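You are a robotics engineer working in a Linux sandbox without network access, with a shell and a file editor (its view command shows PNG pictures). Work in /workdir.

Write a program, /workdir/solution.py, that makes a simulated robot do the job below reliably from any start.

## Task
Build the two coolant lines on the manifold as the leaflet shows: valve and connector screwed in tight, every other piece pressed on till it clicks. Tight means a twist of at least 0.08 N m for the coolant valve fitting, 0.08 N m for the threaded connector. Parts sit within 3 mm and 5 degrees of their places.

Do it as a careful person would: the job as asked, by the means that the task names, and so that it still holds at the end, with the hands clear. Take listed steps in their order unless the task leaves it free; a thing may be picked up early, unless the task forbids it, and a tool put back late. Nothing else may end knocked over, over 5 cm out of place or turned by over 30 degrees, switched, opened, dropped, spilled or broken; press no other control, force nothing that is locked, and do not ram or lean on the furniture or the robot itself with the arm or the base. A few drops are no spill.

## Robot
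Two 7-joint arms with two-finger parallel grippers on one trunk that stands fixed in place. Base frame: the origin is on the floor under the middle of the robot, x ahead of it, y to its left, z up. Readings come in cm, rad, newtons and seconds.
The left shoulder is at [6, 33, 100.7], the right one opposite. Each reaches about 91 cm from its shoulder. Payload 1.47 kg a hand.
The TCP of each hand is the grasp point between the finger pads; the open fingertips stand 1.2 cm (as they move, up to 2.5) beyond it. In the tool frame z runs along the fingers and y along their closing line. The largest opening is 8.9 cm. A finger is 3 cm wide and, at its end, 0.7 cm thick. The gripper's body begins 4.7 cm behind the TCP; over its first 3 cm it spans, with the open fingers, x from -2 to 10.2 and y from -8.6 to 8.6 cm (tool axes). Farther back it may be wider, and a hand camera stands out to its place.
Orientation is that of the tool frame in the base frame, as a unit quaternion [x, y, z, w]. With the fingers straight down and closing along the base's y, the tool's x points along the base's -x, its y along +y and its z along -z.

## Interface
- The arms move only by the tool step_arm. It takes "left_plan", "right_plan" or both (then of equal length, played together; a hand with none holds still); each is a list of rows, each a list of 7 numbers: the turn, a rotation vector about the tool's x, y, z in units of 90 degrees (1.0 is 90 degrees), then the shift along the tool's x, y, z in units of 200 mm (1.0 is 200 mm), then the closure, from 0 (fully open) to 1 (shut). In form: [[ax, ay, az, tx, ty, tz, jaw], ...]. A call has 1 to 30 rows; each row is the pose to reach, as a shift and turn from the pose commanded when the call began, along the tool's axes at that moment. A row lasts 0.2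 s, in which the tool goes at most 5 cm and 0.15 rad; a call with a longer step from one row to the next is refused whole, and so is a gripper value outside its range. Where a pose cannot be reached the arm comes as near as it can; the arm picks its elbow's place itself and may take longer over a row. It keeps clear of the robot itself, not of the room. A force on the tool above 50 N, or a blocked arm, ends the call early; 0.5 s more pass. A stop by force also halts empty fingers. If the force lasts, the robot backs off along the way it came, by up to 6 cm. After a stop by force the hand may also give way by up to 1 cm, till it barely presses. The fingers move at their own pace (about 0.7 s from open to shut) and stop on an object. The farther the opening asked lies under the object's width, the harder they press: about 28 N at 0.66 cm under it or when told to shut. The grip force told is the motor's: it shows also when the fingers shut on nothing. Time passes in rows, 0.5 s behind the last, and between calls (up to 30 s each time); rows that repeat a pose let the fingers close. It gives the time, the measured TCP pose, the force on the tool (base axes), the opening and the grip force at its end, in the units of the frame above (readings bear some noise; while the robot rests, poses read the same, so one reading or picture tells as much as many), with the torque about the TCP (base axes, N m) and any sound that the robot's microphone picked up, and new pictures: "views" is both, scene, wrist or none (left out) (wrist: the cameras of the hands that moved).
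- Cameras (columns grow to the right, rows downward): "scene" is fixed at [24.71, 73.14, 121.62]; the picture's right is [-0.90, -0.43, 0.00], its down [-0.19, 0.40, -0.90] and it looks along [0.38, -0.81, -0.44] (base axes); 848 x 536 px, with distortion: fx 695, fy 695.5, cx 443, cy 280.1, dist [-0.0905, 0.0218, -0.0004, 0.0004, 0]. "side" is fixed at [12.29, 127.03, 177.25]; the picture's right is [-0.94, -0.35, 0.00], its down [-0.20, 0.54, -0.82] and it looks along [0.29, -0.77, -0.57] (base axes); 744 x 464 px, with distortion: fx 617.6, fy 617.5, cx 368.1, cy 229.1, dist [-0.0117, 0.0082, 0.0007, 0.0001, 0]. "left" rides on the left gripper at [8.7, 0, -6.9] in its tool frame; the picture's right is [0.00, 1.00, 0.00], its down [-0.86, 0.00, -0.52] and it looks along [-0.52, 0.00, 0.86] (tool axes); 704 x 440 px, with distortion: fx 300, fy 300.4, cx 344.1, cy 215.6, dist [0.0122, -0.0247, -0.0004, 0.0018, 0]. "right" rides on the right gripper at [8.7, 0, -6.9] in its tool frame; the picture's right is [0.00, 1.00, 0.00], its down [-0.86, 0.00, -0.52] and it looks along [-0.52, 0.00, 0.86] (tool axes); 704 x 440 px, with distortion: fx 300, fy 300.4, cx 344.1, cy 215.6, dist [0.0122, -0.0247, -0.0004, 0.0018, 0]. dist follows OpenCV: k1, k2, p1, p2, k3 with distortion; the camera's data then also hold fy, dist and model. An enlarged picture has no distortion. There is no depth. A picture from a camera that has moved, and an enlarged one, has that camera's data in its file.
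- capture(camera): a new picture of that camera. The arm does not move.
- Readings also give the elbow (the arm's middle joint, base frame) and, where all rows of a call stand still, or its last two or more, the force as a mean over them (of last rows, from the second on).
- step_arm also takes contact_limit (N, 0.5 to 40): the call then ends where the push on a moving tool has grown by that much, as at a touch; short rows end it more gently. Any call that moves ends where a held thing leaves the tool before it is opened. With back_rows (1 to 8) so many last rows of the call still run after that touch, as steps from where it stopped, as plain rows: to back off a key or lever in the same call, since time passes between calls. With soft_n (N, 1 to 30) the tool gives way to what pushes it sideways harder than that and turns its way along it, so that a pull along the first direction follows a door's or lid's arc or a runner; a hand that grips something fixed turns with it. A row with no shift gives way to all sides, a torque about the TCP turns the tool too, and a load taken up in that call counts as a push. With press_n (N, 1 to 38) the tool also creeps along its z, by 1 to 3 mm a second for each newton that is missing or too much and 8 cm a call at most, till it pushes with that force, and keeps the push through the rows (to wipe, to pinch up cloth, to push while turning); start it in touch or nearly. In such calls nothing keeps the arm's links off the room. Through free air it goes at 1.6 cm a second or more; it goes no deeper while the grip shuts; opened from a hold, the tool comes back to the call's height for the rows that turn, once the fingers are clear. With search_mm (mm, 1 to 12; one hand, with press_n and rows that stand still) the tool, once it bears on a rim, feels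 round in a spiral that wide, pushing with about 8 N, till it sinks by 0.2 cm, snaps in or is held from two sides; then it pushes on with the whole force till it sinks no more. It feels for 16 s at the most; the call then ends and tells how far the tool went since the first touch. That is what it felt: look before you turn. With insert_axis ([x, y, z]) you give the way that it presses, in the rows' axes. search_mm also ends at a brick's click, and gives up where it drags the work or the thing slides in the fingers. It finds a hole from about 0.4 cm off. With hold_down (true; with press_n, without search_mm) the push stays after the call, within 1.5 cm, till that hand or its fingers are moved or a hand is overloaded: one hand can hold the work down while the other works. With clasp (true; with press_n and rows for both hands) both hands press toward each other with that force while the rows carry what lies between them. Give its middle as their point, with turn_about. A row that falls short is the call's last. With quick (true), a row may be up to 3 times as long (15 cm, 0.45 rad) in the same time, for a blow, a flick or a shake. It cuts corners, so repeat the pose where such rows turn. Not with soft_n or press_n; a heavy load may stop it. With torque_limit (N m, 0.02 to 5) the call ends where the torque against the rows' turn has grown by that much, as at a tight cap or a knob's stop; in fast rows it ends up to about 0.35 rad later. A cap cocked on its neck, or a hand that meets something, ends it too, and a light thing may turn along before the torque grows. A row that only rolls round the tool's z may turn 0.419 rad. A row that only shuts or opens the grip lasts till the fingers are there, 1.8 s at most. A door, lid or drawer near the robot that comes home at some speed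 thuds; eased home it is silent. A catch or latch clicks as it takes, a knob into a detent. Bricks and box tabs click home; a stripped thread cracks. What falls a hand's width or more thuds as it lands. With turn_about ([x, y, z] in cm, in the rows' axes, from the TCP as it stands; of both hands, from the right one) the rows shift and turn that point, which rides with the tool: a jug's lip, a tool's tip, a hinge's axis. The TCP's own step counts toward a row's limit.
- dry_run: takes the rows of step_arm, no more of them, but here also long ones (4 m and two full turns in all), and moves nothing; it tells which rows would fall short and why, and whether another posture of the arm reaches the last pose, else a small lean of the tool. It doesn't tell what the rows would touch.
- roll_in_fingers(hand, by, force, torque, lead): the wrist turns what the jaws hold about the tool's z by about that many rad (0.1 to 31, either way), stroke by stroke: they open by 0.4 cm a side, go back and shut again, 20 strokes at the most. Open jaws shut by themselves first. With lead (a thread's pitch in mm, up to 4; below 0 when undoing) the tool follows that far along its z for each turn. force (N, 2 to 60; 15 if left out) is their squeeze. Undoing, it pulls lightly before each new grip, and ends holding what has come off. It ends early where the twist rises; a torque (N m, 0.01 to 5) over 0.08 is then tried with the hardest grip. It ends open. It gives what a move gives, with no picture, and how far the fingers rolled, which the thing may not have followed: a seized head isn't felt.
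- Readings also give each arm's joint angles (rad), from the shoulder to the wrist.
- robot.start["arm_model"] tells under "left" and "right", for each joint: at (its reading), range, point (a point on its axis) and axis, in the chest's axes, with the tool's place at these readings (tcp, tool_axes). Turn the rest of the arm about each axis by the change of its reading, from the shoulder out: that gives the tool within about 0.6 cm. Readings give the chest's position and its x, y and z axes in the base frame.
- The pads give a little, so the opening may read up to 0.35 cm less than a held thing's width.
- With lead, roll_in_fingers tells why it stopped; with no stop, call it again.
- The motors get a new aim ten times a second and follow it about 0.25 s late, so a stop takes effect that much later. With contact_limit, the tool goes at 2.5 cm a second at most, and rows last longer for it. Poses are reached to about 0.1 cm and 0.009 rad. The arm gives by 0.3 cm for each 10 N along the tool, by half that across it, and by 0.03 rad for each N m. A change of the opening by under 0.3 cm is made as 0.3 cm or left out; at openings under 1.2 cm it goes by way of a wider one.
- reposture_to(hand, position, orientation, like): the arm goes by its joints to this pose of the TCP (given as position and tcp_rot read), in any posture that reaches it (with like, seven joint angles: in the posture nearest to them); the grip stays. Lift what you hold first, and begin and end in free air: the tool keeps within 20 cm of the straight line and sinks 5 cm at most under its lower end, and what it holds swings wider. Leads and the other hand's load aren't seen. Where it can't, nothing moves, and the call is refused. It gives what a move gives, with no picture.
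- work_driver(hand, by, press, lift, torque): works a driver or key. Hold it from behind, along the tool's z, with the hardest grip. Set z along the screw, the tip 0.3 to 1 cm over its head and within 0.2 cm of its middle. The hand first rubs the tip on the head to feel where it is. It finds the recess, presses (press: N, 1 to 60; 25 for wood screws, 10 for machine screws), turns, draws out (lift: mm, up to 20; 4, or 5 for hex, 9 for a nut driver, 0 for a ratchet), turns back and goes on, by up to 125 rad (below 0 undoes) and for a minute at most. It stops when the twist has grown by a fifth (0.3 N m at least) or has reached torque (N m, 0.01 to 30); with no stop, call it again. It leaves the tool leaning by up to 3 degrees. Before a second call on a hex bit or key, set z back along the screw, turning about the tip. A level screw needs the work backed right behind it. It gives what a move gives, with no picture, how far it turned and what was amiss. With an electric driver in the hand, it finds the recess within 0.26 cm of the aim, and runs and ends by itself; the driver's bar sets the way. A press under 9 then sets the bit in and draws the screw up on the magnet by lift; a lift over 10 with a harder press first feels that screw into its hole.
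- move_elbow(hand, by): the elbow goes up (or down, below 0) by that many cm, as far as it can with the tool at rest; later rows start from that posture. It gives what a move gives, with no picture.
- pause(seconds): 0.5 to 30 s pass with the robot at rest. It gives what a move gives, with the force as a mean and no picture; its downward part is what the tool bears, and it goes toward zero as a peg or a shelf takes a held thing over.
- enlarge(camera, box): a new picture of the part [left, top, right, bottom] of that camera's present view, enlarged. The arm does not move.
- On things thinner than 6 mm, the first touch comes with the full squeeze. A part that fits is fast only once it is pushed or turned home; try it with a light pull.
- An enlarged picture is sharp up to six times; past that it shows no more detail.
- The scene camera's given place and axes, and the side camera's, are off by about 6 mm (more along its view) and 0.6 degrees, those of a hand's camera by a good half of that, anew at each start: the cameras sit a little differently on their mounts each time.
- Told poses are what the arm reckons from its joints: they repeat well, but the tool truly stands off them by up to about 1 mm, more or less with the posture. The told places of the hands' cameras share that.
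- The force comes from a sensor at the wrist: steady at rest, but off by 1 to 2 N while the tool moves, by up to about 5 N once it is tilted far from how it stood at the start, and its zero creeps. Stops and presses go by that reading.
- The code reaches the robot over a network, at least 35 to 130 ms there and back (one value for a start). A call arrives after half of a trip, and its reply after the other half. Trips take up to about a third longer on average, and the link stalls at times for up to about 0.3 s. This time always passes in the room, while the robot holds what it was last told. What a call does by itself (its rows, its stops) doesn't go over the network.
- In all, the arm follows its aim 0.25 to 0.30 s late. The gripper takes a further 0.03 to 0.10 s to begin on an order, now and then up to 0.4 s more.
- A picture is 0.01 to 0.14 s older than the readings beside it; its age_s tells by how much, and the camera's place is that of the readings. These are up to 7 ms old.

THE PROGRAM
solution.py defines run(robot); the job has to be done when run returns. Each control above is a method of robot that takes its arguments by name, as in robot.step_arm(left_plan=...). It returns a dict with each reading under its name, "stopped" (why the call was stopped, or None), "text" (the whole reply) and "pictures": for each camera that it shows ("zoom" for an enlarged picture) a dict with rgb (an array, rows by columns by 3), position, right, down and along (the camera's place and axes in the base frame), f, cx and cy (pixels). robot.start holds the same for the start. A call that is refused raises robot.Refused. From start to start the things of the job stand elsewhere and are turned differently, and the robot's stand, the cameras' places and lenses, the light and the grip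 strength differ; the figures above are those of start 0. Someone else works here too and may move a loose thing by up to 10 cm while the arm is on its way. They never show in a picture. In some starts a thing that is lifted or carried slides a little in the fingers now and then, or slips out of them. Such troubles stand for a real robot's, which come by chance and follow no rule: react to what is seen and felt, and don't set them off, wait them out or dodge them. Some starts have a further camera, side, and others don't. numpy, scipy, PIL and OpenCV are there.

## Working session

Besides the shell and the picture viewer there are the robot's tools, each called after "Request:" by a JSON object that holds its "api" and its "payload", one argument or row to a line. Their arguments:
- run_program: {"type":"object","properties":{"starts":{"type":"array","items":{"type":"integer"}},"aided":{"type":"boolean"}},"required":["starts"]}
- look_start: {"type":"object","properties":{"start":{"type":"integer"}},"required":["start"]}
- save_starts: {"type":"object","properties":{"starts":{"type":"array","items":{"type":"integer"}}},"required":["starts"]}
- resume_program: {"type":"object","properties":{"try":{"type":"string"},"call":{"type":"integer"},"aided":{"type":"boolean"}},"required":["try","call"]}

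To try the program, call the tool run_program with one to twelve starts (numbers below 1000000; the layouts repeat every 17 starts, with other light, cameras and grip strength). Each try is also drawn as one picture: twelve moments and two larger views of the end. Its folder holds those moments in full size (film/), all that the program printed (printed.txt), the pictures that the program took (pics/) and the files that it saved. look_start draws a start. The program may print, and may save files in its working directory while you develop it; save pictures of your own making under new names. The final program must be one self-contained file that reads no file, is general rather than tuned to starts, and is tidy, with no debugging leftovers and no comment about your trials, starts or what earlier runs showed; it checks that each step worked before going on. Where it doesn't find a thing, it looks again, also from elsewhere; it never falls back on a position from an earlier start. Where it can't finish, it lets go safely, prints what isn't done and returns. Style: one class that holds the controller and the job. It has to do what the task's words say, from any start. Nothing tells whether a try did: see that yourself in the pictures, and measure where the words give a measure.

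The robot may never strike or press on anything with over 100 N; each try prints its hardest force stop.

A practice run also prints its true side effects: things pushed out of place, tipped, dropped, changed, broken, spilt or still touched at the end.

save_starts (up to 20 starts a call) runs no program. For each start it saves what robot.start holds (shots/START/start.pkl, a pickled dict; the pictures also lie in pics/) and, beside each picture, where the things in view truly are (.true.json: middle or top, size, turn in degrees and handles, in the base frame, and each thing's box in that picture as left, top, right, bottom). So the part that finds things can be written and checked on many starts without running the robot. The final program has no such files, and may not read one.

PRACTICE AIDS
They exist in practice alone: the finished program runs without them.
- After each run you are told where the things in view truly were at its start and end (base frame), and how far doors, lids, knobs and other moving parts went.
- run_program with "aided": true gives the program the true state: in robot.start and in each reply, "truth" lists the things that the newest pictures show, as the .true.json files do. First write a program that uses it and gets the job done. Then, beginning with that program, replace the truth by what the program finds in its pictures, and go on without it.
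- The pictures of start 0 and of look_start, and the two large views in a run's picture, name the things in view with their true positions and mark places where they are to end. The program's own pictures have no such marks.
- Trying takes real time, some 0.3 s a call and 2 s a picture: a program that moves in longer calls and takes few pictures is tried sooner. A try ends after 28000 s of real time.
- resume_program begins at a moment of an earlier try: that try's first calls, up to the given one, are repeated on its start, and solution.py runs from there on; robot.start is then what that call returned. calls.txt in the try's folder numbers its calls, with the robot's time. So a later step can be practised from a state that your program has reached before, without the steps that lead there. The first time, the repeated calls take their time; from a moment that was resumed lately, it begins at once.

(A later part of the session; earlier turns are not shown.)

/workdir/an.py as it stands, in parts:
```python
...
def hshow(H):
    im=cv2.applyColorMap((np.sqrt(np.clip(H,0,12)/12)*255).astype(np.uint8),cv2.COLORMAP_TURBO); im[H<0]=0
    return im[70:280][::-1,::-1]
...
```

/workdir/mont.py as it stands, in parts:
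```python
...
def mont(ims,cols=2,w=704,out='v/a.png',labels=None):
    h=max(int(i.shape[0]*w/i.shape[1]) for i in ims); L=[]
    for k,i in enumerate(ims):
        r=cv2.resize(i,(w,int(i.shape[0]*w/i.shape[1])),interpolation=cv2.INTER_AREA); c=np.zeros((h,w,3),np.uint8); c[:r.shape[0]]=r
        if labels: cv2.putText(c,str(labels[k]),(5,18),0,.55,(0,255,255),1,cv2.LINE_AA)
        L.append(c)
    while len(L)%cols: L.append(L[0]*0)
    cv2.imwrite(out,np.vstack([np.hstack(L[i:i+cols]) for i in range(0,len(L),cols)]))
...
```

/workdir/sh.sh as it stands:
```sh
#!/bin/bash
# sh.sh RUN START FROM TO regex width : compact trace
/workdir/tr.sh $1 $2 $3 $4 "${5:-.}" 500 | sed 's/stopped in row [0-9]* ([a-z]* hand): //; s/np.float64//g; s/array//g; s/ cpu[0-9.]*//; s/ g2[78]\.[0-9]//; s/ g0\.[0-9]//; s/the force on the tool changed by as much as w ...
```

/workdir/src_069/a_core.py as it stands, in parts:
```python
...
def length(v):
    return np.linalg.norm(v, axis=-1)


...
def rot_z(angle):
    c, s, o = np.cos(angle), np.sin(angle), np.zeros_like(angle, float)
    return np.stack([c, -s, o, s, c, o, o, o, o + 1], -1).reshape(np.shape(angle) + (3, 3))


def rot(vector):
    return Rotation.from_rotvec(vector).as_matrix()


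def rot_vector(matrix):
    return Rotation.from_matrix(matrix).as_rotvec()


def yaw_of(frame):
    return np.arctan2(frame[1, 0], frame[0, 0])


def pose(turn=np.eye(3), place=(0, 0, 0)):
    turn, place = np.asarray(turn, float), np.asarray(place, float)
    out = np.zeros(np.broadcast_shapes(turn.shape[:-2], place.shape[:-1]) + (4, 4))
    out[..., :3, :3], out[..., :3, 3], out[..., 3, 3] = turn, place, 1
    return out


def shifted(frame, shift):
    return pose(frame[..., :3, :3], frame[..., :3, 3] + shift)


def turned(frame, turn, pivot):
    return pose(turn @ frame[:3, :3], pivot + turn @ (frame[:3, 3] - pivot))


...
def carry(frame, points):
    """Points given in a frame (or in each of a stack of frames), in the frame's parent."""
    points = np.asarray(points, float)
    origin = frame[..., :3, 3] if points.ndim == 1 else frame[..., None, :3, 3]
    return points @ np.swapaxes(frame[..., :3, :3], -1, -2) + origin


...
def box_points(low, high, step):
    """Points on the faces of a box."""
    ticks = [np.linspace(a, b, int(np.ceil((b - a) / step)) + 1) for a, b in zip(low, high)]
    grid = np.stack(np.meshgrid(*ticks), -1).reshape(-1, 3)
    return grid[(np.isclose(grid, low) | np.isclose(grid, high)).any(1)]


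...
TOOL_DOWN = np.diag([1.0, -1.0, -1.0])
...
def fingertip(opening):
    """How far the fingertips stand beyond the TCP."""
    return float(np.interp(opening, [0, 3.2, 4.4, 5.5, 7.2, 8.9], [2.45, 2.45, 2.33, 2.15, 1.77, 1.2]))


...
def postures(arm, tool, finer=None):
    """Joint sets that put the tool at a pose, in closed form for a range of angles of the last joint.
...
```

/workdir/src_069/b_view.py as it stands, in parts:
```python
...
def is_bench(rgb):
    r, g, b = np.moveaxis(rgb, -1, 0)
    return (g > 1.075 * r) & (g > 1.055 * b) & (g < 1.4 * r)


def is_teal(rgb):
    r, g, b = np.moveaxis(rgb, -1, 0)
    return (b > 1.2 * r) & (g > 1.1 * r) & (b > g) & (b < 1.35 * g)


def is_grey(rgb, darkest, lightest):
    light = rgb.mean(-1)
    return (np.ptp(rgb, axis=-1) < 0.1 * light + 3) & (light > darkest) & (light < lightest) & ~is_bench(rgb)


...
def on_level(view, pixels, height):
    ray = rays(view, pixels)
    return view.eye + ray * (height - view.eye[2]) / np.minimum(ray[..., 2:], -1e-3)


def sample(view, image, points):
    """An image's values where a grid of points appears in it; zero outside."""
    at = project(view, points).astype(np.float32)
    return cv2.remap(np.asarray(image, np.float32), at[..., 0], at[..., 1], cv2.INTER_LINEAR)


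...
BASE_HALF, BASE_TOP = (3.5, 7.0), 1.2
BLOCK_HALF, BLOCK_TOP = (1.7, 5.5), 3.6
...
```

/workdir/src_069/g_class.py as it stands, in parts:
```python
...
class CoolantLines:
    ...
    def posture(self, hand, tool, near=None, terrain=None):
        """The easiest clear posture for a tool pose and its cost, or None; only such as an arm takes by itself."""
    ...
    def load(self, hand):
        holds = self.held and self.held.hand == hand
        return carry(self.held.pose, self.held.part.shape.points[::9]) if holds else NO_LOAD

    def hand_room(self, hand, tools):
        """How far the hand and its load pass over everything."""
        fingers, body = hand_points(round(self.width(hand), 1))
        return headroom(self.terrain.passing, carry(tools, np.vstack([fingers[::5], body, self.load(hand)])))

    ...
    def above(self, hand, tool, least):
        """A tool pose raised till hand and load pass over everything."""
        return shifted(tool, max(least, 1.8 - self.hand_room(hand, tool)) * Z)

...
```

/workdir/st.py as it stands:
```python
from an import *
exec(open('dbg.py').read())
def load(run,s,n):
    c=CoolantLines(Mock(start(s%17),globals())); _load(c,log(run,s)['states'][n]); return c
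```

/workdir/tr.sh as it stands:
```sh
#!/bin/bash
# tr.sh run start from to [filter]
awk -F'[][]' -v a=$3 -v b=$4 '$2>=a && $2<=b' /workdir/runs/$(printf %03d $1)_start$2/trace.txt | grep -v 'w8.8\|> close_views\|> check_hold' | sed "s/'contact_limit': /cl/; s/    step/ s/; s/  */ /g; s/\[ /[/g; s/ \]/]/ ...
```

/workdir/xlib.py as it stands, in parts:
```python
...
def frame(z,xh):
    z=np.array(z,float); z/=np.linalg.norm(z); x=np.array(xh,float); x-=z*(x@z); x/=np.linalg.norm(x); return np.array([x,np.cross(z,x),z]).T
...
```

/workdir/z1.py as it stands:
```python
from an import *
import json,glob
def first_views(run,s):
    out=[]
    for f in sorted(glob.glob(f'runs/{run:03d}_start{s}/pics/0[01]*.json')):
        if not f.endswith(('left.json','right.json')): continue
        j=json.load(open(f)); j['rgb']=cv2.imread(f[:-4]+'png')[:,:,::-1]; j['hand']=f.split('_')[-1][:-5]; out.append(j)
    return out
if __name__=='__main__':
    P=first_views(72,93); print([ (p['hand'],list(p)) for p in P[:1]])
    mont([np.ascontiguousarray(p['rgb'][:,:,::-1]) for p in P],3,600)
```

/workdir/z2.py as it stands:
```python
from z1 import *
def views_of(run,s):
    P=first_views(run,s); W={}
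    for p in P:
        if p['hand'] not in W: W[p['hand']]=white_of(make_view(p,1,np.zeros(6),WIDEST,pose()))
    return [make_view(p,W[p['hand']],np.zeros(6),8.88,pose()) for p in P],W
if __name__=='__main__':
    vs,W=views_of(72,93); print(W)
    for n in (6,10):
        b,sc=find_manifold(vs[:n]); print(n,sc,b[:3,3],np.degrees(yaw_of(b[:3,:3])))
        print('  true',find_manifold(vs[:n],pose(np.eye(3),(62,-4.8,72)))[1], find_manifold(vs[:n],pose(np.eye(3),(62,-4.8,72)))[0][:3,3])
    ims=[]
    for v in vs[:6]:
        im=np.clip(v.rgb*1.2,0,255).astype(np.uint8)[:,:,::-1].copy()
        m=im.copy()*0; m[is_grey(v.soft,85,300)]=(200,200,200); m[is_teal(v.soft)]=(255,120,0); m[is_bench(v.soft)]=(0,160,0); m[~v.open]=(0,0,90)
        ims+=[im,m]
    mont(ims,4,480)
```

```bash
cd /workdir && ./sh.sh 72 99 925 1100 '' 230 | grep -v "step . *p" | head -90; ./sh.sh 72 98 440 460 '' 260 | tail -14;  ./sh.sh 72 95 1405 1425 '' 260 | tail -16
```

```text
[925] s l {cl3} p[0.31 22.26 3.84] F[-2.5 -0.11 -0.1] Tz-0.01 w3.17 aim-p[-0. 0.1 -0.02] n10 q[-0.08 0.68 0.19 1.78 -0.28 0.53 0.29]
[926] s l p[0.3 22.25 3.85] F[-2.7 0.09 -0.1] Tz-0.02 w2.0 aim-p[0.01 0.11 -0.03] n2 q[-0.08 0.68 0.19 1.78 -0.28 0.53 0.3]
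[927] s l {cl8} p[0.28 22.16 5.38] F[-2.6 0.19 -0.6] Tz-0.03 w2.0 aim-p[0.02 0.09 -0.03] n5 q[-0.08 0.65 0.2 1.79 -0.27 0.56 0.3]
[928] s l {cl8} p[0.29 22.17 8.89] F[-2.7 -0.21 -0.3] Tz-0.01 w2.0 aim-p[-0.01 -0.01 -0.01] n4 q[-0.09 0.58 0.22 1.78 -0.24 0.63 0.28]
[929] < check_hold axis[-0.99 -0. 0.11] x[0.03 0.97 0.24] foot[1.56 0. 1.86]
[929] > set_on round nozzle
[932] go l n38 p[-1.41 -7.05 16.59] q[0.96 1.23 -0.09 1.03 -1.52 1.68 -0.91] dq0.02
[933] elbow -1.4 moved0.04 q[1.2 1.3 -0.6 1.05 -1.08 1.44 -0.96] dq0.07
[934] s l {cl8} p[-1.43 -7. 16.05] F[-1.5 0.1 1.9] Tz-0.19 w1.96 aim-p[-0.03 0.01 0.2] n2 q[1.2 1.31 -0.6 1.04 -1.08 1.45 -0.95]
[935] s l {cl8} p[-1.44 -7. 16.27] F[-1.6 0.3 2.1] Tz-0.21 w1.96 aim-p[-0.02 0.01 -0.02] n2 q[1.2 1.3 -0.6 1.06 -1.09 1.43 -0.94]
[936] < check_hold axis[-0.99 -0. 0.11] x[0.03 0.97 0.24] foot[1.56 0. 1.86]
[937] s l {cl8} p[-1.43 -7.04 15.62] F[-1.7 0.6 1.9] Tz-0.25 w1.96 aim-p[-0.03 0.05 -0.07] n3 q[1.2 1.31 -0.59 1.05 -1.08 1.43 -0.93]
[938] s l {cl8} p[-1.5 -6.94 15.04] F[-1.6 0.5 1.6] Tz-0.24 w1.96 aim-p[0.04 -0.05 0.01] n4 q[1.19 1.33 -0.59 1.03 -1.08 1.45 -0.94]
[939] s l {cl4} p[-1.34 -6.76 14.37] F[0.7 1.8 2.6] Tz-0.24 w1.96 TOUCH aim-p[0. 0. 0.] n17 q[1.19 1.35 -0.59 1.01 -1.08 1.45 -0.94]
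[940] s l p[-1.3 -6.79 14.35] F[-0.71 2.7 4.] Tz-0.2 w1.96 aim-p[0.05 0.08 -0.11] n3 q[1.18 1.36 -0.59 1. -1.08 1.45 -0.94]
[941] s l p[-1.29 -6.77 14.33] F[-0.9 1.9 5.1] Tz-0.21 w1.96 aim-p[0.08 0.15 -0.22] n3 q[1.18 1.35 -0.59 1.01 -1.07 1.45 -0.94]
[942] s l p[-1.27 -6.76 14.28] F[-2.2 1.3 6.] Tz-0.21 w1.96 aim-p[0.09 0.2 -0.3] n3 q[1.18 1.36 -0.59 1. -1.07 1.45 -0.94]
[943] s l p[-1.28 -6.75 14.25] F[-1.7 0.7 7.6] Tz-0.18 w1.96 aim-p[0.07 0.22 -0.4] n3 q[1.18 1.36 -0.59 1.01 -1.08 1.45 -0.94]
[944] s l p[-1.27 -6.76 14.23] F[-2.1 0.9 8.8] Tz-0.2 w1.96 aim-p[0.06 0.24 -0.51] n3 q[1.18 1.36 -0.59 1. -1.08 1.45 -0.93]
[945] s l p[-1.29 -6.76 14.23] F[-1.8 0.8 10.1] Tz-0.2 w1.96 aim-p[0.06 0.25 -0.64] n3 q[1.18 1.36 -0.59 1. -1.08 1.45 -0.93]
[946] s l p[-1.27 -6.76 14.16] F[-2.3 0.8 9.8] Tz-0.17 w1.96 aim-p[0.04 0.25 -0.57] n21 q[1.18 1.36 -0.59 1. -1.07 1.45 -0.93]
[947] s l p[-1.28 -6.75 14.12] F[-2. 0.7 8.5] Tz-0.2 w1.96 aim-p[0.05 0.24 -0.53] n21 q[1.18 1.36 -0.59 1. -1.08 1.45 -0.93]
[948] s l p[-1.28 -6.76 14.11] F[-2.2 0.8 11.1] Tz-0.19 w1.96 aim-p[0.03 0.26 -0.65] n3 q[1.18 1.36 -0.59 1. -1.08 1.45 -0.93]
[949] s l p[-1.27 -6.8 14.09] F[-2.6 1.09 12.3] Tz-0.22 w1.96 aim-p[-0. 0.31 -0.76] n3 q[1.18 1.37 -0.59 0.99 -1.08 1.46 -0.93]
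[950] s l p[-1.3 -6.79 14.08] F[-1.5 0.4 13.] Tz-0.24 w1.96 aim-p[-0.01 0.33 -0.88] n3 q[1.18 1.37 -0.59 1. -1.08 1.45 -0.93]
[951] s l p[-1.29 -6.8 14.06] F[-1.9 0.8 14.6] Tz-0.22 w1.96 aim-p[-0.02 0.33 -0.99] n3 q[1.18 1.37 -0.59 0.99 -1.08 1.46 -0.93]
[952] s l p[-1.29 -6.81 14.05] F[-1.8 0.9 15.5] Tz-0.25 w1.96 aim-p[-0.03 0.35 -1.11] n3 q[1.18 1.37 -0.59 0.99 -1.08 1.46 -0.93]
[953] s l p[-1.28 -6.81 14.] F[-2.1 1. 17.] Tz-0.21 w1.96 aim-p[-0.05 0.37 -1.19] n3 q[1.18 1.37 -0.59 0.99 -1.08 1.46 -0.93]
[954] s l p[-1.27 -6.82 13.97] F[-2.5 1.19 18.] Tz-0.2 w1.96 aim-p[-0.08 0.4 -1.29] n3 q[1.18 1.38 -0.59 0.98 -1.08 1.46 -0.93]
[955] s l p[-1.3 -6.81 13.95] F[-1.5 0.4 19.1] Tz-0.23 w1.96 aim-p[-0.08 0.42 -1.4] n3 q[1.18 1.38 -0.59 0.99 -1.08 1.46 -0.92]
[956] s l p[-1.31 -6.8 13.93] F[-1.2 0.3 20.3] Tz-0.21 w1.96 aim-p[-0.07 0.4 -1.51] n3 q[1.18 1.38 -0.59 0.99 -1.08 1.46 -0.92]
[957] s l p[-1.3 -6.82 13.62] F[-2.5 1.09 19.2] Tz-0.22 w1.96 heard: snap heard: snap aim-p[-0.06 0.42 -1.33] n3 q[1.18 1.39 -0.59 0.97 -1.08 1.46 -0.92]
[958] s l p[-1.3 -6.79 13.65] F[-1.31 4.3 4.4] Tz-0.25 w1.96 aim-p[0. -0.03 -0.03] n5 q[1.18 1.38 -0.59 0.98 -1.07 1.46 -0.92]
[959] s l p[-1.35 -6.72 13.67] F[0.6 1.8 1.] Tz-0.23 w1.96 aim-p[0.06 0.09 0.09] n3 q[1.18 1.38 -0.59 0.99 -1.07 1.46 -0.92]
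[960] s l p[-1.4 -6.83 13.77] F[-1.7 0.3 2.] Tz-0.22 w2.88 aim-p[0.05 0.11 -0.1] n2 q[1.18 1.37 -0.59 0.99 -1.07 1.46 -0.92]
[961] s l {cl8} p[-1.46 -7. 18.96] F[-1.3 0.4 1.8] Tz-0.2 w2.88 aim-p[0.06 0.17 -0.05] n5 q[1.21 1.25 -0.61 1.08 -1.1 1.45 -0.96]
[962] s l {cl8} p[-1.37 -6.77 18.98] F[-1.6 0.4 2.1] Tz-0.22 w2.88 aim-p[-0.03 -0.06 -0.07] n2 q[1.22 1.25 -0.61 1.09 -1.1 1.44 -0.95]
[962] > examine round nozzle
[964] go l n10 p[-0.56 -6.08 21.96] q[0.85 0.73 -0.22 1.24 -0.61 1.11 -1.49] dq0.01
[968] go l n29 p[-7.93 -4.96 14.37] q[0.36 0.59 0.29 2.28 0.24 -0.78 0.52] dq0.01
[969] < examine round nozzle {'high': 0.048, 'twist': 0.0, 'askew': 0.047}
[969] > press_on round nozzle
[969] !! Setback: the arm cannot get above the place.
[969] > recover 
[970] > survey 
[974] go l n16 p[-9.47 32.48 14.22] q[0.1 0.17 -0.25 2.58 -0.25 -0.32 -0.58] dq0.01
[979] go l n8 p[-10.11 28.87 17.56] q[0.24 0.04 -0.26 2.35 0.02 0.4 -0.01] dq0.05
[983] go l n7 p[-0.06 17.19 17.5] q[0.3 0.36 -0.13 1.92 0.09 0.52 -0.07] dq0.01
[988] go l n11 p[-13.71 11.05 8.79] q[0.72 0.64 -0.09 2.56 0.61 -1.07 0.09] dq0.03
[993] go l n13 p[-10.22 -0.03 17.42] q[0.82 0.28 -0.29 2.03 -0.19 0.55 0.7] dq0.01
[997] go l n18 p[-25.07 35.87 33.] q[0.36 -0.43 -0.47 2.17 -0.2 1.36 1.46] dq0.02
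[998] elbow 0.1 moved0.02 q[0.32 -0.42 -0.44 2.17 -0.18 1.35 1.45] dq0.65
[1002] go r n24 p[-13.81 -11.03 8.83] q[1.13 0.72 -0.24 2.31 0.97 -0.85 -0.01] dq0.04
[1007] go r n12 p[-0.22 -16.01 17.44] q[0.95 0.56 -0.67 1.75 0.32 0.63 0.18] dq0.01
[1008] elbow 0.7 moved0.01 q[0.8 0.51 -0.48 1.76 0.15 0.61 0.3] dq0.28
[1012] go r n7 p[-8.54 -24.4 17.53] q[1.13 0.3 -0.83 2.07 -0.12 0.69 1.13] dq0.02
[1013] elbow 0.1 moved0.04 q[1.09 0.29 -0.79 2.07 -0.14 0.69 1.15] dq0.74
[1017] go r n8 p[-6.97 -27.37 14.16] q[1.19 0.41 -0.9 2.19 -0.73 0.43 0.92] dq0.02
[1018] elbow 0.6 moved0.08 q[1.02 0.35 -0.72 2.17 -0.87 0.49 1.02] dq0.59
[1020] < survey [('fla', 0.95), ('rou', 0.91), ('lon', 0.69)]
[1020] > carry_out round nozzle
[1020] > examine round nozzle
[1023] go r n16 p[-7.25 -5.81 17.14] q[0.44 0.5 -0.05 2.26 -0.44 -0.69 1.78] dq0.01
[1028] go r n29 p[-3.38 -7.01 20.98] q[0.73 0.58 -0.04 1.49 -0.77 1.08 -0.59] dq0.02
[1029] < examine round nozzle {'high': -0.031, 'twist': 0.0, 'askew': 0.055}
[1029] > press_on round nozzle
[1031] go r n18 p[-9.09 -34.34 26.94] q[0.31 -0.14 -0.23 2.32 -0.16 0.47 0.2] dq0.02
[1033] go r n15 p[-25.04 -33.11 33.02] q[0.12 -0.39 0.02 2.19 0. 1.34 1.64] dq0.02
[1033] !! Setback: the arm cannot get above the place.
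[1033] > recover 
[1034] > survey 
[1038] go l n20 p[-11.56 31.86 6.62] q[0.23 0.75 -0.32 2.61 -0.05 -1.24 0.23] dq0.09
[1043] go l n13 p[-8.3 24.5 14.52] q[0.43 0.21 -0.31 2.2 -0.39 0.54 1.14] dq0.03
[1047] go l n7 p[0.06 15.99 14.51] q[0.22 0.42 -0.02 1.92 -0.13 0.46 0.3] dq0.01
[1051] go l n12 p[-11.2 14.78 6.6] q[0.31 0.72 -0.05 2.55 -0.01 -1.18 0.04] dq0.01
[1056] go l n11 p[-8.41 4.59 14.39] q[0.24 0.3 0.16 2.1 0.13 0.41 -0.43] dq0.01
[1060] go l n22 p[-25.14 35.83 33.03] q[-0.15 -0.38 -0.06 2.18 -0.02 1.33 1.31] dq0.01
[1063] go r n23 p[-8.17 -12.24 11.49] q[0.33 0.38 0.13 2.1 -1.54 0.33 1.08] dq0.00
[1067] go r n9 p[-0.07 -15.98 14.42] q[0.07 0.54 0.35 1.75 -0.53 0.61 0.74] dq0.01
[1071] go r n6 p[-4.66 -29.02 16.06] q[-0.2 0.45 0.42 1.74 -0.21 1. 0.3] dq0.01
[1075] go r n8 p[-6.38 -28.74 11.53] q[0.18 0.34 0.14 2.13 -1.25 0.66 1.25] dq0.01
[1077] < survey [('fla', 0.92), ('rou', 0.92), ('lon', 0.61)]
[1077] > carry_out round nozzle
[1077] > examine round nozzle
[1080] go r n19 p[0.15 -10.64 20.] q[-0.2 0.63 0.77 1.61 -0.58 0.76 -1.3] dq0.01
[1081] elbow 1.4 moved0.12 q[0.04 0.53 0.45 1.63 -0.3 0.69 -1.46] dq0.29
[1084] go r n18 p[-6.36 -9.03 10.63] q[0.04 1.05 0.51 2.15 -0.09 -1.33 -0.44] dq0.01
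[1085] elbow 1.6 moved0.22 q[0.28 0.98 0.23 2.14 -0.04 -1.34 -0.2] dq0.23
[1086] < examine round nozzle {'high': 0.026, 'twist': -0.0, 'askew': 0.07}
[1086] > press_on round nozzle
[450] s r {cl3} p[11.86 -19.1 2.79] F[-0.5 0. 0.3] Tz0.02 w3.44 aim-p[0.02 0.01 0.04] n11 q[0.04 1.09 0.27 1.03 -0.46 1.12 -1.19]
[451] s r p[11.87 -19.11 2.84] F[-0.4 -0.2 1.1] Tz0.02 w2.21 aim-p[0.01 0.02 -0.01] n2 q[0.04 1.09 0.27 1.03 -0.46 1.12 -1.19]
[452] s r {cl8} p[11.85 -19.09 4.28] F[-0.4 0. 0.3] Tz0.02 w2.21 aim-p[0.02 -0.02 0.06] n5 q[0.03 1.06 0.28 1.03 -0.46 1.14 -1.19]
[453] s r {cl8} p[11.91 -19.09 7.81] F[-0.4 0. -0.1] Tz0.01 w2.21 aim-p[-0.06 0. -0.03] n4 q[0.03 1.01 0.29 1.02 -0.44 1.2 -1.21]
[454] < check_hold axis[0.98 0. -0.19] x[-0.01 -1. -0.04] foot[-2.39 0. 2.34]
[454] > set_on connector
[455] s r p[8.38 -13.32 7.81] F[-0.1 0.3 0.5] Tz-0.03 w2.21 aim-p[-0. -0.01 -0.06] n11 q[-0.26 0.74 0.42 2. -0.37 -0.23 -0.86]
[456] s r p[5.85 -6.49 9.06] F[0. 0.3 0.8] Tz-0.02 w2.21 the right forearm leant on something, up to 49 N hardest press of base, trunk or arm so far: 42 N stops so far: 1 the arm was blocked (forearm on something outside) aim-p[0. 0. 0.] n12 q[-0.53 1.29 0.75 
[456] !! Setback: the arm did not get through: the arm was blocked (forearm on something outside); the commanded pose is now the measured one.
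[456] > recover 
[457] s r {cl15} p[5.83 -6.45 10.04] F[-0.1 0.4 0.5] Tz-0.05 w2.21 hardest press of base, trunk or arm so far: 42 N stops so far: 1 aim-p[0.02 -0.04 0.02] n2 q[-0.53 1.26 0.76 1.98 -0.72 -0.83 -0.56]
[457] > lay_down 
[459] go r n23 p[-4.03 13.35 6.89] q[0.48 1.03 0.46 1.05 -0.57 1.27 -0.6] dq0.01
[460] elbow 0.5 moved0.05 q[0.56 1. 0.31 1.05 -0.45 1.24 -0.65] dq0.33
[1412] s r {cl8} p[-1.65 3.49 21.3] F[1.7 0.5 0.8] Tz-0.08 w4.33 aim-p[-0.03 0.06 -0.01] n7 q[0.88 1.04 0.1 1.26 1.25 -1.01 -0.85]
[1412] > examine flat nozzle
[1413] s r p[-5.43 -2.3 35.92] F[0.7 0.7 0.3] Tz-0.06 w4.33 aim-p[0.09 -0.01 0.07] n10 q[0.69 0.33 0.2 1.87 1.27 -0.6 -0.67]
[1414] s r p[-6.91 -4.71 35.97] F[1.4 0.4 0.7] Tz0.03 w4.29 aim-p[0.04 0.04 0.02] n3 q[0.63 0.23 0.21 1.81 1.74 -0.46 -1.12]
[1415] s r p[-12.34 -13.23 35.98] F[1.2 0.9 0.8] Tz-0.05 w4.33 aim-p[0.05 0.06 0.02] n7 q[0.21 -0.01 0.45 1.87 2.54 -0.46 -2.11]
[1416] s r p[-14.35 -16.55 35.93] F[1.3 0.6 0.7] Tz-0.03 w4.33 aim-p[-0.01 0.03 0.07] n3 q[0.1 -0.16 0.57 2.11 2.27 -0.39 -1.78]
[1417] s r p[-15.2 -17.85 36.02] F[1.8 0.6 1.3] Tz-0.02 w4.33 aim-p[-0.02 0.03 0.03] n3 q[-0.16 -0.27 0.87 2.27 1.94 -0.37 -1.33]
[1418] s r p[-15.93 -18.96 35.95] F[1.4 1. 0.8] Tz-0.1 w4.33 aim-p[0.02 0.08 0.11] n3 q[-0.39 -0.44 1.11 2.44 1.6 -0.31 -0.81]
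[1419] s r p[-17.02 -20.14 36.72] F[1.6 0.8 1.] Tz-0.04 w4.33 aim-p[-0. -0.01 0.02] n3 q[-0.23 -0.5 0.88 2.45 1.81 -0.19 -0.92]
[1420] s r p[-17.97 -22.27 35.98] F[1.5 -0. 0.4] Tz0.05 w4.33 aim-p[-0.03 0.1 0.09] n3 q[-0.17 -0.56 0.77 2.52 1.87 -0.1 -0.79]
[1421] s r p[-19.12 -24.33 36.03] F[1.2 1.3 0.9] Tz-0.08 w4.29 the right forearm leant on something, up to 18 N stops so far: 1 the arm was blocked aim-p[0. 0. 0.] n7 q[0.74 -0.45 -0.11 2.38 2.17 -0.41 -1.04]
[1421] !! Setback: the arm did not get through: the arm was blocked; the commanded pose is now the measured one.
[1421] > recover 
[1422] s r {cl15} p[-19. -23.25 36.59] F[1.2 0.4 0.9] Tz0.0 w4.33 the right forearm leant on something, up to 60 N hardest press of base, trunk or arm so far: 59 N stops so far: 2 the arm was blocked (forearm on something outside) aim-p[0. 0. 0.] n2 q[0.76 -0.
[1422] > survey 
[1424] go r n12 p[-9.82 -24.19 8.81] q[0.83 0.89 -0.09 1.8 1.77 -1. -0.53] dq0.02
```

```bash
cd /workdir && cat > z4.py <<'E'
from z2 import *
LAY=pickle.load(open('/tmp/lay.pkl','rb'))
def outline(half, height):
    points = box_points((-half[0], -half[1], -9), (half[0], half[1], 9), 1.5)
    return points[points[:, 2] == 0] + height * Z
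marks = [box_points((-1.3, -5.1, BLOCK_TOP), (1.3, 5.1, BLOCK_TOP), 1.5), outline((3.0, 6.6), BASE_TOP), outline((4.4, 7.9), 0)]
def mk(views):
    return [[cv2.GaussianBlur((mask & view.open).astype(np.float32), (0, 0), 1)
             for mask in (is_grey(view.soft, 85, 300), is_teal(view.soft), is_bench(view.soft))]+[view.open.astype(np.float32)] for view in views]
def comps(views,maps,frames):
    return np.array([(sum(sample(view, images[i], carry(frames, marks[i])).mean(1) for view, images in zip(views, maps))
                             / (sum(sample(view, images[3], carry(frames, marks[i])).mean(1) for view,images in zip(views,maps)) + 0.3)) for i in range(3)])
def cands(views):
    maps=mk(views)
    def best_of(frames):
        c=comps(views,maps,frames); score=c[0]**.5*(c[1]*c[2])**.25
        return score.max(), frames[score.argmax()]
    found=[]
    for view, (steel, tl, _,_) in zip(views, maps):
        spots = np.argwhere((steel[::3, ::3] > 0.8) & (cv2.blur(tl, (41, 41))[::3, ::3] > 0.12))[:, ::-1] * 3
        spots = spots[::len(spots) // 200 + 1]
        for height in np.arange(61, 90, 4.0) if len(spots) else ():
            places = on_level(view, spots, height + BLOCK_TOP) - BLOCK_TOP * Z
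            headings = np.arctan2(places[:, 1], places[:, 0]) + np.radians(np.arange(-80, 81, 10))[:, None]
            F=pose(rot_z(headings), places).reshape(-1,4,4); c=comps(views,maps,F); score=c[0]**.5*(c[1]*c[2])**.25
            found+=[(score[i],F[i]) for i in np.argsort(-score)[:300]]
    found.sort(key=lambda f:-f[0]); out=[]
    steps = np.array(list(product(range(-2, 3), range(-2, 3), range(-2, 3), (-1, 0, 1))))
    for score,best in found:
        if len(out)<5 and all(length(best[:2,3]-o[:2,3])>10 for o in out): out.append(best)
    res=[]
    for best in out:
        for size in (1.6, 0.8, 0.4, 0.2):
            score, best = best_of(pose(rot_z(0.07 * size * steps[:, 3]) @ best[:3, :3], best[:3, 3] + size * steps[:, :3]))
        res.append((score,best,comps(views,maps,best[None])[:,0]))
    return res
def one(a):
    run,s,n=a; vs,W=views_of(run,s); r=cands(vs[:n]); pickle.dump(r,open(f'/tmp/cand{s}_{n}.pkl','wb'))
    return f'{s} {n}\n'+'\n'.join(f"  {sc:.2f} {(b[:3,3]-LAY[s%17]).round(1)} yaw{np.degrees(yaw_of(b[:3,:3])):.0f} {c.round(2)}" for sc,b,c in r)
CASES=[(72,93,10),(68,78,10),(72,93,6),(68,78,6),(72,91,6),(72,90,6),(68,83,6),(68,82,6),(72,97,6),(72,94,6)]
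if __name__=='__main__':
    from multiprocessing import Pool
    for r in Pool(2).imap(one,CASES): print(r,flush=True)
E
export OMP_NUM_THREADS=1 OPENBLAS_NUM_THREADS=1; time python z4.py
```

```text
93 10
  0.60 [  2.5 -47.2  -2.6] yaw-93 [0.75 0.41 0.56]
  0.56 [17.  46.5  4.6] yaw114 [0.9  0.35 0.34]
  0.55 [ 1.1  2.2 -3.2] yaw3 [0.65 0.41 0.54]
  0.51 [-1.  56.1 -1.6] yaw-30 [0.48 0.46 0.61]
  0.52 [  3.4 -37.4  -5. ] yaw-85 [0.75 0.34 0.39]
78 10
  0.67 [-0.1  0.5  0.6] yaw-0 [0.83 0.46 0.65]
  0.56 [16.6 44.4  4.8] yaw-47 [0.86 0.38 0.35]
  0.56 [18.  45.7  3.8] yaw-48 [0.88 0.37 0.34]
  0.49 [21.5 63.7  0. ] yaw62 [0.78 0.22 0.43]
  0.48 [  1.4 -39.2   0.6] yaw-88 [0.7  0.33 0.32]
93 6
  0.55 [ 0.9 -0.9 -1.8] yaw7 [0.64 0.41 0.53]
  0.55 [14.2 45.5  6.8] yaw114 [0.86 0.36 0.34]
  0.58 [  3.3 -47.2  -3.4] yaw-93 [0.74 0.37 0.54]
  0.55 [16.4 46.4  5.2] yaw115 [0.87 0.36 0.33]
  0.51 [ 7.4 42.9 11.8] yaw110 [0.81 0.29 0.37]
78 6
  0.65 [0.3 0.3 0.2] yaw-0 [0.8  0.48 0.6 ]
  0.53 [11.5 40.2  7.8] yaw-45 [0.76 0.38 0.37]
  0.55 [18.3 45.8  4. ] yaw-50 [0.85 0.4  0.31]
  0.52 [24.5 51.2  0. ] yaw-50 [0.86 0.34 0.28]
  0.46 [  1.  -38.8   1. ] yaw-89 [0.69 0.29 0.34]
91 6
  0.68 [ 0.3  0.2 -0.4] yaw-43 [0.85 0.51 0.56]
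  0.55 [44.6 20.2  5.4] yaw78 [0.86 0.32 0.39]
  0.52 [52.6 18.8  0.6] yaw-98 [0.87 0.31 0.32]
  0.55 [42.6 20.7  6.2] yaw79 [0.84 0.31 0.42]
  0.51 [  0.4 -21.8   4.6] yaw-50 [0.68 0.29 0.5 ]
90 6
  0.62 [-0.9 -0.1  1.1] yaw2 [0.78 0.43 0.56]
  0.50 [17.3 45.3  5.3] yaw-58 [0.85 0.33 0.26]
  0.49 [ 6.6 39.4 11.7] yaw-61 [0.81 0.25 0.35]
  0.47 [ 0.7 55.8 -2.1] yaw-30 [0.44 0.41 0.58]
  0.45 [  9.3  -2.3 -10.3] yaw45 [0.55 0.31 0.44]
83 6
  0.63 [-0.4 -0.1  0.5] yaw-1 [0.84 0.51 0.46]
  0.53 [11.5 41.3  8.7] yaw-54 [0.82 0.32 0.37]
  0.51 [20.2 47.4  2.5] yaw-53 [0.86 0.34 0.28]
  0.51 [23.5 32.7  2.1] yaw113 [0.78 0.23 0.5 ]
  0.49 [20.  31.1  4.7] yaw109 [0.73 0.23 0.48]
82 6
  0.64 [ 0.3 -0.1 -0.2] yaw1 [0.82 0.49 0.51]
  0.50 [ 9.3 46.1 10.6] yaw98 [0.81 0.24 0.39]
  0.49 [19.  47.5  5.2] yaw95 [0.84 0.27 0.3 ]
  0.45 [23.8 32.8  0.8] yaw82 [0.73 0.22 0.36]
  0.46 [20.  60.7  1.8] yaw112 [0.82 0.17 0.42]
97 6
  0.73 [0.1 0.2 0.1] yaw3 [0.87 0.55 0.67]
  0.54 [20.6 48.4  1.9] yaw-51 [0.88 0.37 0.29]
  0.52 [15.3 44.8  4.7] yaw-60 [0.81 0.28 0.39]
  0.58 [ 3.7  0.3 -4.9] yaw8 [0.73 0.42 0.48]
  0.48 [-1.3 56.8 -1.3] yaw-30 [0.48 0.43 0.55]
94 6
  0.68 [-0.3 -0.2  0.8] yaw-44 [0.84 0.49 0.61]
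  0.53 [34.4 39.5  1.6] yaw-49 [0.51 0.45 0.68]
  0.49 [41.6 20.   8.8] yaw72 [0.82 0.29 0.31]
  0.48 [30.6 22.8 14.8] yaw66 [0.78 0.25 0.35]
  0.45 [57.  28.3  1.2] yaw-97 [0.87 0.13 0.43]
real	1m25.133s
user	2m40.615s
sys	0m0.706s
```

```bash
cd /workdir && cat > z5.py <<'E'
from st import *
for n in (969,1029):
    c=load(72,99,n); step=c.steps[4]
    print(n,[ (s.shape.name,s.done,s.part is not None) for s in c.steps][3:6], c.active)
    stands=step.part.frame; turn=rot_vector(step.frame[:3,:3]@stands[:3,:3].T); print('turn',turn, stands[:3,3])
    shape=step.shape; height,width=shape.crown; frame=shifted(stands,height*stands[:3,2]); opening=width+1.35
    for hand in c.hands:
      for heading in np.radians(range(0,360,30)):
        tool = frame @ pose(rot_z(heading) @ TOOL_DOWN, fingertip(opening) * Z)
        f=[c.posture(hand, turned(tool, rot(share * turn), frame[:3, 3]), terrain=c.terrain) for share in (0, 0.5, 1)]
        up=c.above(hand,tool,3.0)
        print(hand,round(np.degrees(heading)),[x and round(x.cost,1) for x in f],'room',round(c.hand_room(hand,tool),1),'rise',round(up[2,3]-tool[2,3],1),bool(c.posture(hand,up)),bool(c.posture(hand,up,terrain=c.terrain)), len(postures(c.arms[hand],c.bench[hand]@tool)),len(postures(c.arms[hand],c.bench[hand]@up)))
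    cv2.imwrite(f'v/g{n}.png',cv2.resize(hshow(c.ground),None,fx=2,fy=2))
mont([cv2.imread(f'v/g{n}.png') for n in (969,1029)],1,1300)
E
python z5.py
```

```text
969 [('branch', True, True), ('round nozzle', False, True), ('round nozzle', False, False)] left
turn [ 0.03  -0.036  0.   ] [-0.011 -5.609 12.448]
right 0 [None, np.float64(1.2), np.float64(0.7)] room 6.2 rise 3.0 False False 0 0
right 30 [None, np.float64(1.1), np.float64(0.7)] room 6.2 rise 3.0 False False 0 0
right 60 [None, np.float64(1.1), np.float64(0.6)] room 2.4 rise 3.0 False False 0 0
right 90 [None, np.float64(1.0), np.float64(0.6)] room 2.4 rise 3.0 False False 0 0
right 120 [None, np.float64(1.0), np.float64(0.6)] room 2.5 rise 3.0 False False 0 0
right 150 [None, np.float64(1.0), np.float64(0.6)] room 4.0 rise 3.0 False False 0 0
right 180 [None, np.float64(1.1), np.float64(0.6)] room 6.2 rise 3.0 False False 0 0
right 210 [None, np.float64(1.1), np.float64(0.7)] room 6.2 rise 3.0 False False 0 0
right 240 [None, np.float64(1.2), np.float64(0.7)] room 2.4 rise 3.0 False False 0 0
right 270 [None, np.float64(1.4), np.float64(1.0)] room 2.4 rise 3.0 False False 0 0
right 300 [None, np.float64(2.9), np.float64(2.3)] room 2.5 rise 3.0 False False 0 0
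right 330 [None, np.float64(1.4), np.float64(0.9)] room 4.5 rise 3.0 False False 0 0
left 0 [np.float64(1.4), np.float64(1.1), np.float64(0.9)] room 6.2 rise 3.0 False False 30 0
left 30 [np.float64(1.3), np.float64(1.1), np.float64(0.9)] room 6.2 rise 3.0 False False 30 0
left 60 [np.float64(1.3), np.float64(1.1), np.float64(0.9)] room 2.4 rise 3.0 False False 30 0
left 90 [np.float64(1.3), np.float64(1.1), np.float64(0.9)] room 2.4 rise 3.0 False False 30 0
left 120 [np.float64(1.4), np.float64(1.1), np.float64(0.9)] room 2.5 rise 3.0 False False 30 0
left 150 [np.float64(1.4), np.float64(1.2), np.float64(0.9)] room 4.0 rise 3.0 False False 30 0
left 180 [np.float64(1.5), np.float64(1.2), np.float64(1.0)] room 6.2 rise 3.0 False False 31 0
left 210 [np.float64(1.7), np.float64(1.4), np.float64(1.2)] room 6.2 rise 3.0 False False 30 0
left 240 [np.float64(3.3), np.float64(3.0), None] room 2.4 rise 3.0 False False 1 0
left 270 [np.float64(1.8), np.float64(1.5), np.float64(1.2)] room 2.4 rise 3.0 False False 30 0
left 300 [np.float64(1.5), np.float64(1.2), np.float64(1.0)] room 2.5 rise 3.0 False False 30 0
left 330 [np.float64(1.4), np.float64(1.2), np.float64(1.0)] room 4.5 rise 3.0 False False 30 0
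1029 [('branch', True, True), ('round nozzle', False, True), ('round nozzle', False, False)] right
turn [ 0.039 -0.039  0.   ] [-0.012 -5.612 12.4  ]
right 0 [None, np.float64(1.3), np.float64(0.7)] room 6.2 rise 3.0 False False 0 0
right 30 [None, np.float64(1.2), np.float64(0.7)] room 6.2 rise 3.0 False False 0 0
right 60 [None, np.float64(1.2), np.float64(0.6)] room 2.3 rise 3.0 False False 0 0
right 90 [None, np.float64(1.1), np.float64(0.6)] room 2.3 rise 3.0 False False 0 0
right 120 [None, np.float64(1.1), np.float64(0.6)] room 2.4 rise 3.0 False False 0 0
right 150 [None, np.float64(1.1), np.float64(0.6)] room 3.9 rise 3.0 False False 0 0
right 180 [None, np.float64(1.2), np.float64(0.6)] room 6.2 rise 3.0 False False 0 0
right 210 [None, np.float64(1.2), np.float64(0.7)] room 6.2 rise 3.0 False False 0 0
right 240 [None, np.float64(1.3), np.float64(0.7)] room 2.3 rise 3.0 False False 0 0
right 270 [None, np.float64(1.5), np.float64(1.0)] room 2.3 rise 3.0 False False 0 0
right 300 [None, None, np.float64(2.3)] room 2.4 rise 3.0 False False 0 0
right 330 [None, np.float64(1.4), np.float64(0.9)] room 4.4 rise 3.0 False False 0 0
left 0 [np.float64(1.3), np.float64(1.1), np.float64(0.9)] room 6.2 rise 3.0 False False 30 0
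left 30 [np.float64(1.3), np.float64(1.0), np.float64(0.9)] room 6.2 rise 3.0 False False 31 0
left 60 [np.float64(1.3), np.float64(1.0), np.float64(0.8)] room 2.3 rise 3.0 False False 31 0
left 90 [np.float64(1.3), np.float64(1.0), np.float64(0.9)] room 2.3 rise 3.0 False False 31 0
left 120 [np.float64(1.3), np.float64(1.1), np.float64(0.9)] room 2.4 rise 3.0 False False 31 0
left 150 [np.float64(1.4), np.float64(1.1), np.float64(0.9)] room 3.9 rise 3.0 False False 30 0
left 180 [np.float64(1.4), np.float64(1.2), np.float64(1.0)] room 6.2 rise 3.0 False False 30 0
left 210 [np.float64(1.6), np.float64(1.3), np.float64(1.2)] room 6.2 rise 3.0 False False 30 0
left 240 [np.float64(3.2), np.float64(2.9), None] room 2.3 rise 3.0 False False 1 0
left 270 [np.float64(1.7), np.float64(1.4), np.float64(1.2)] room 2.3 rise 3.0 False False 30 0
left 300 [np.float64(1.4), np.float64(1.2), np.float64(1.0)] room 2.4 rise 3.0 False False 30 0
left 330 [np.float64(1.4), np.float64(1.1), np.float64(0.9)] room 4.4 rise 3.0 False False 30 0
```

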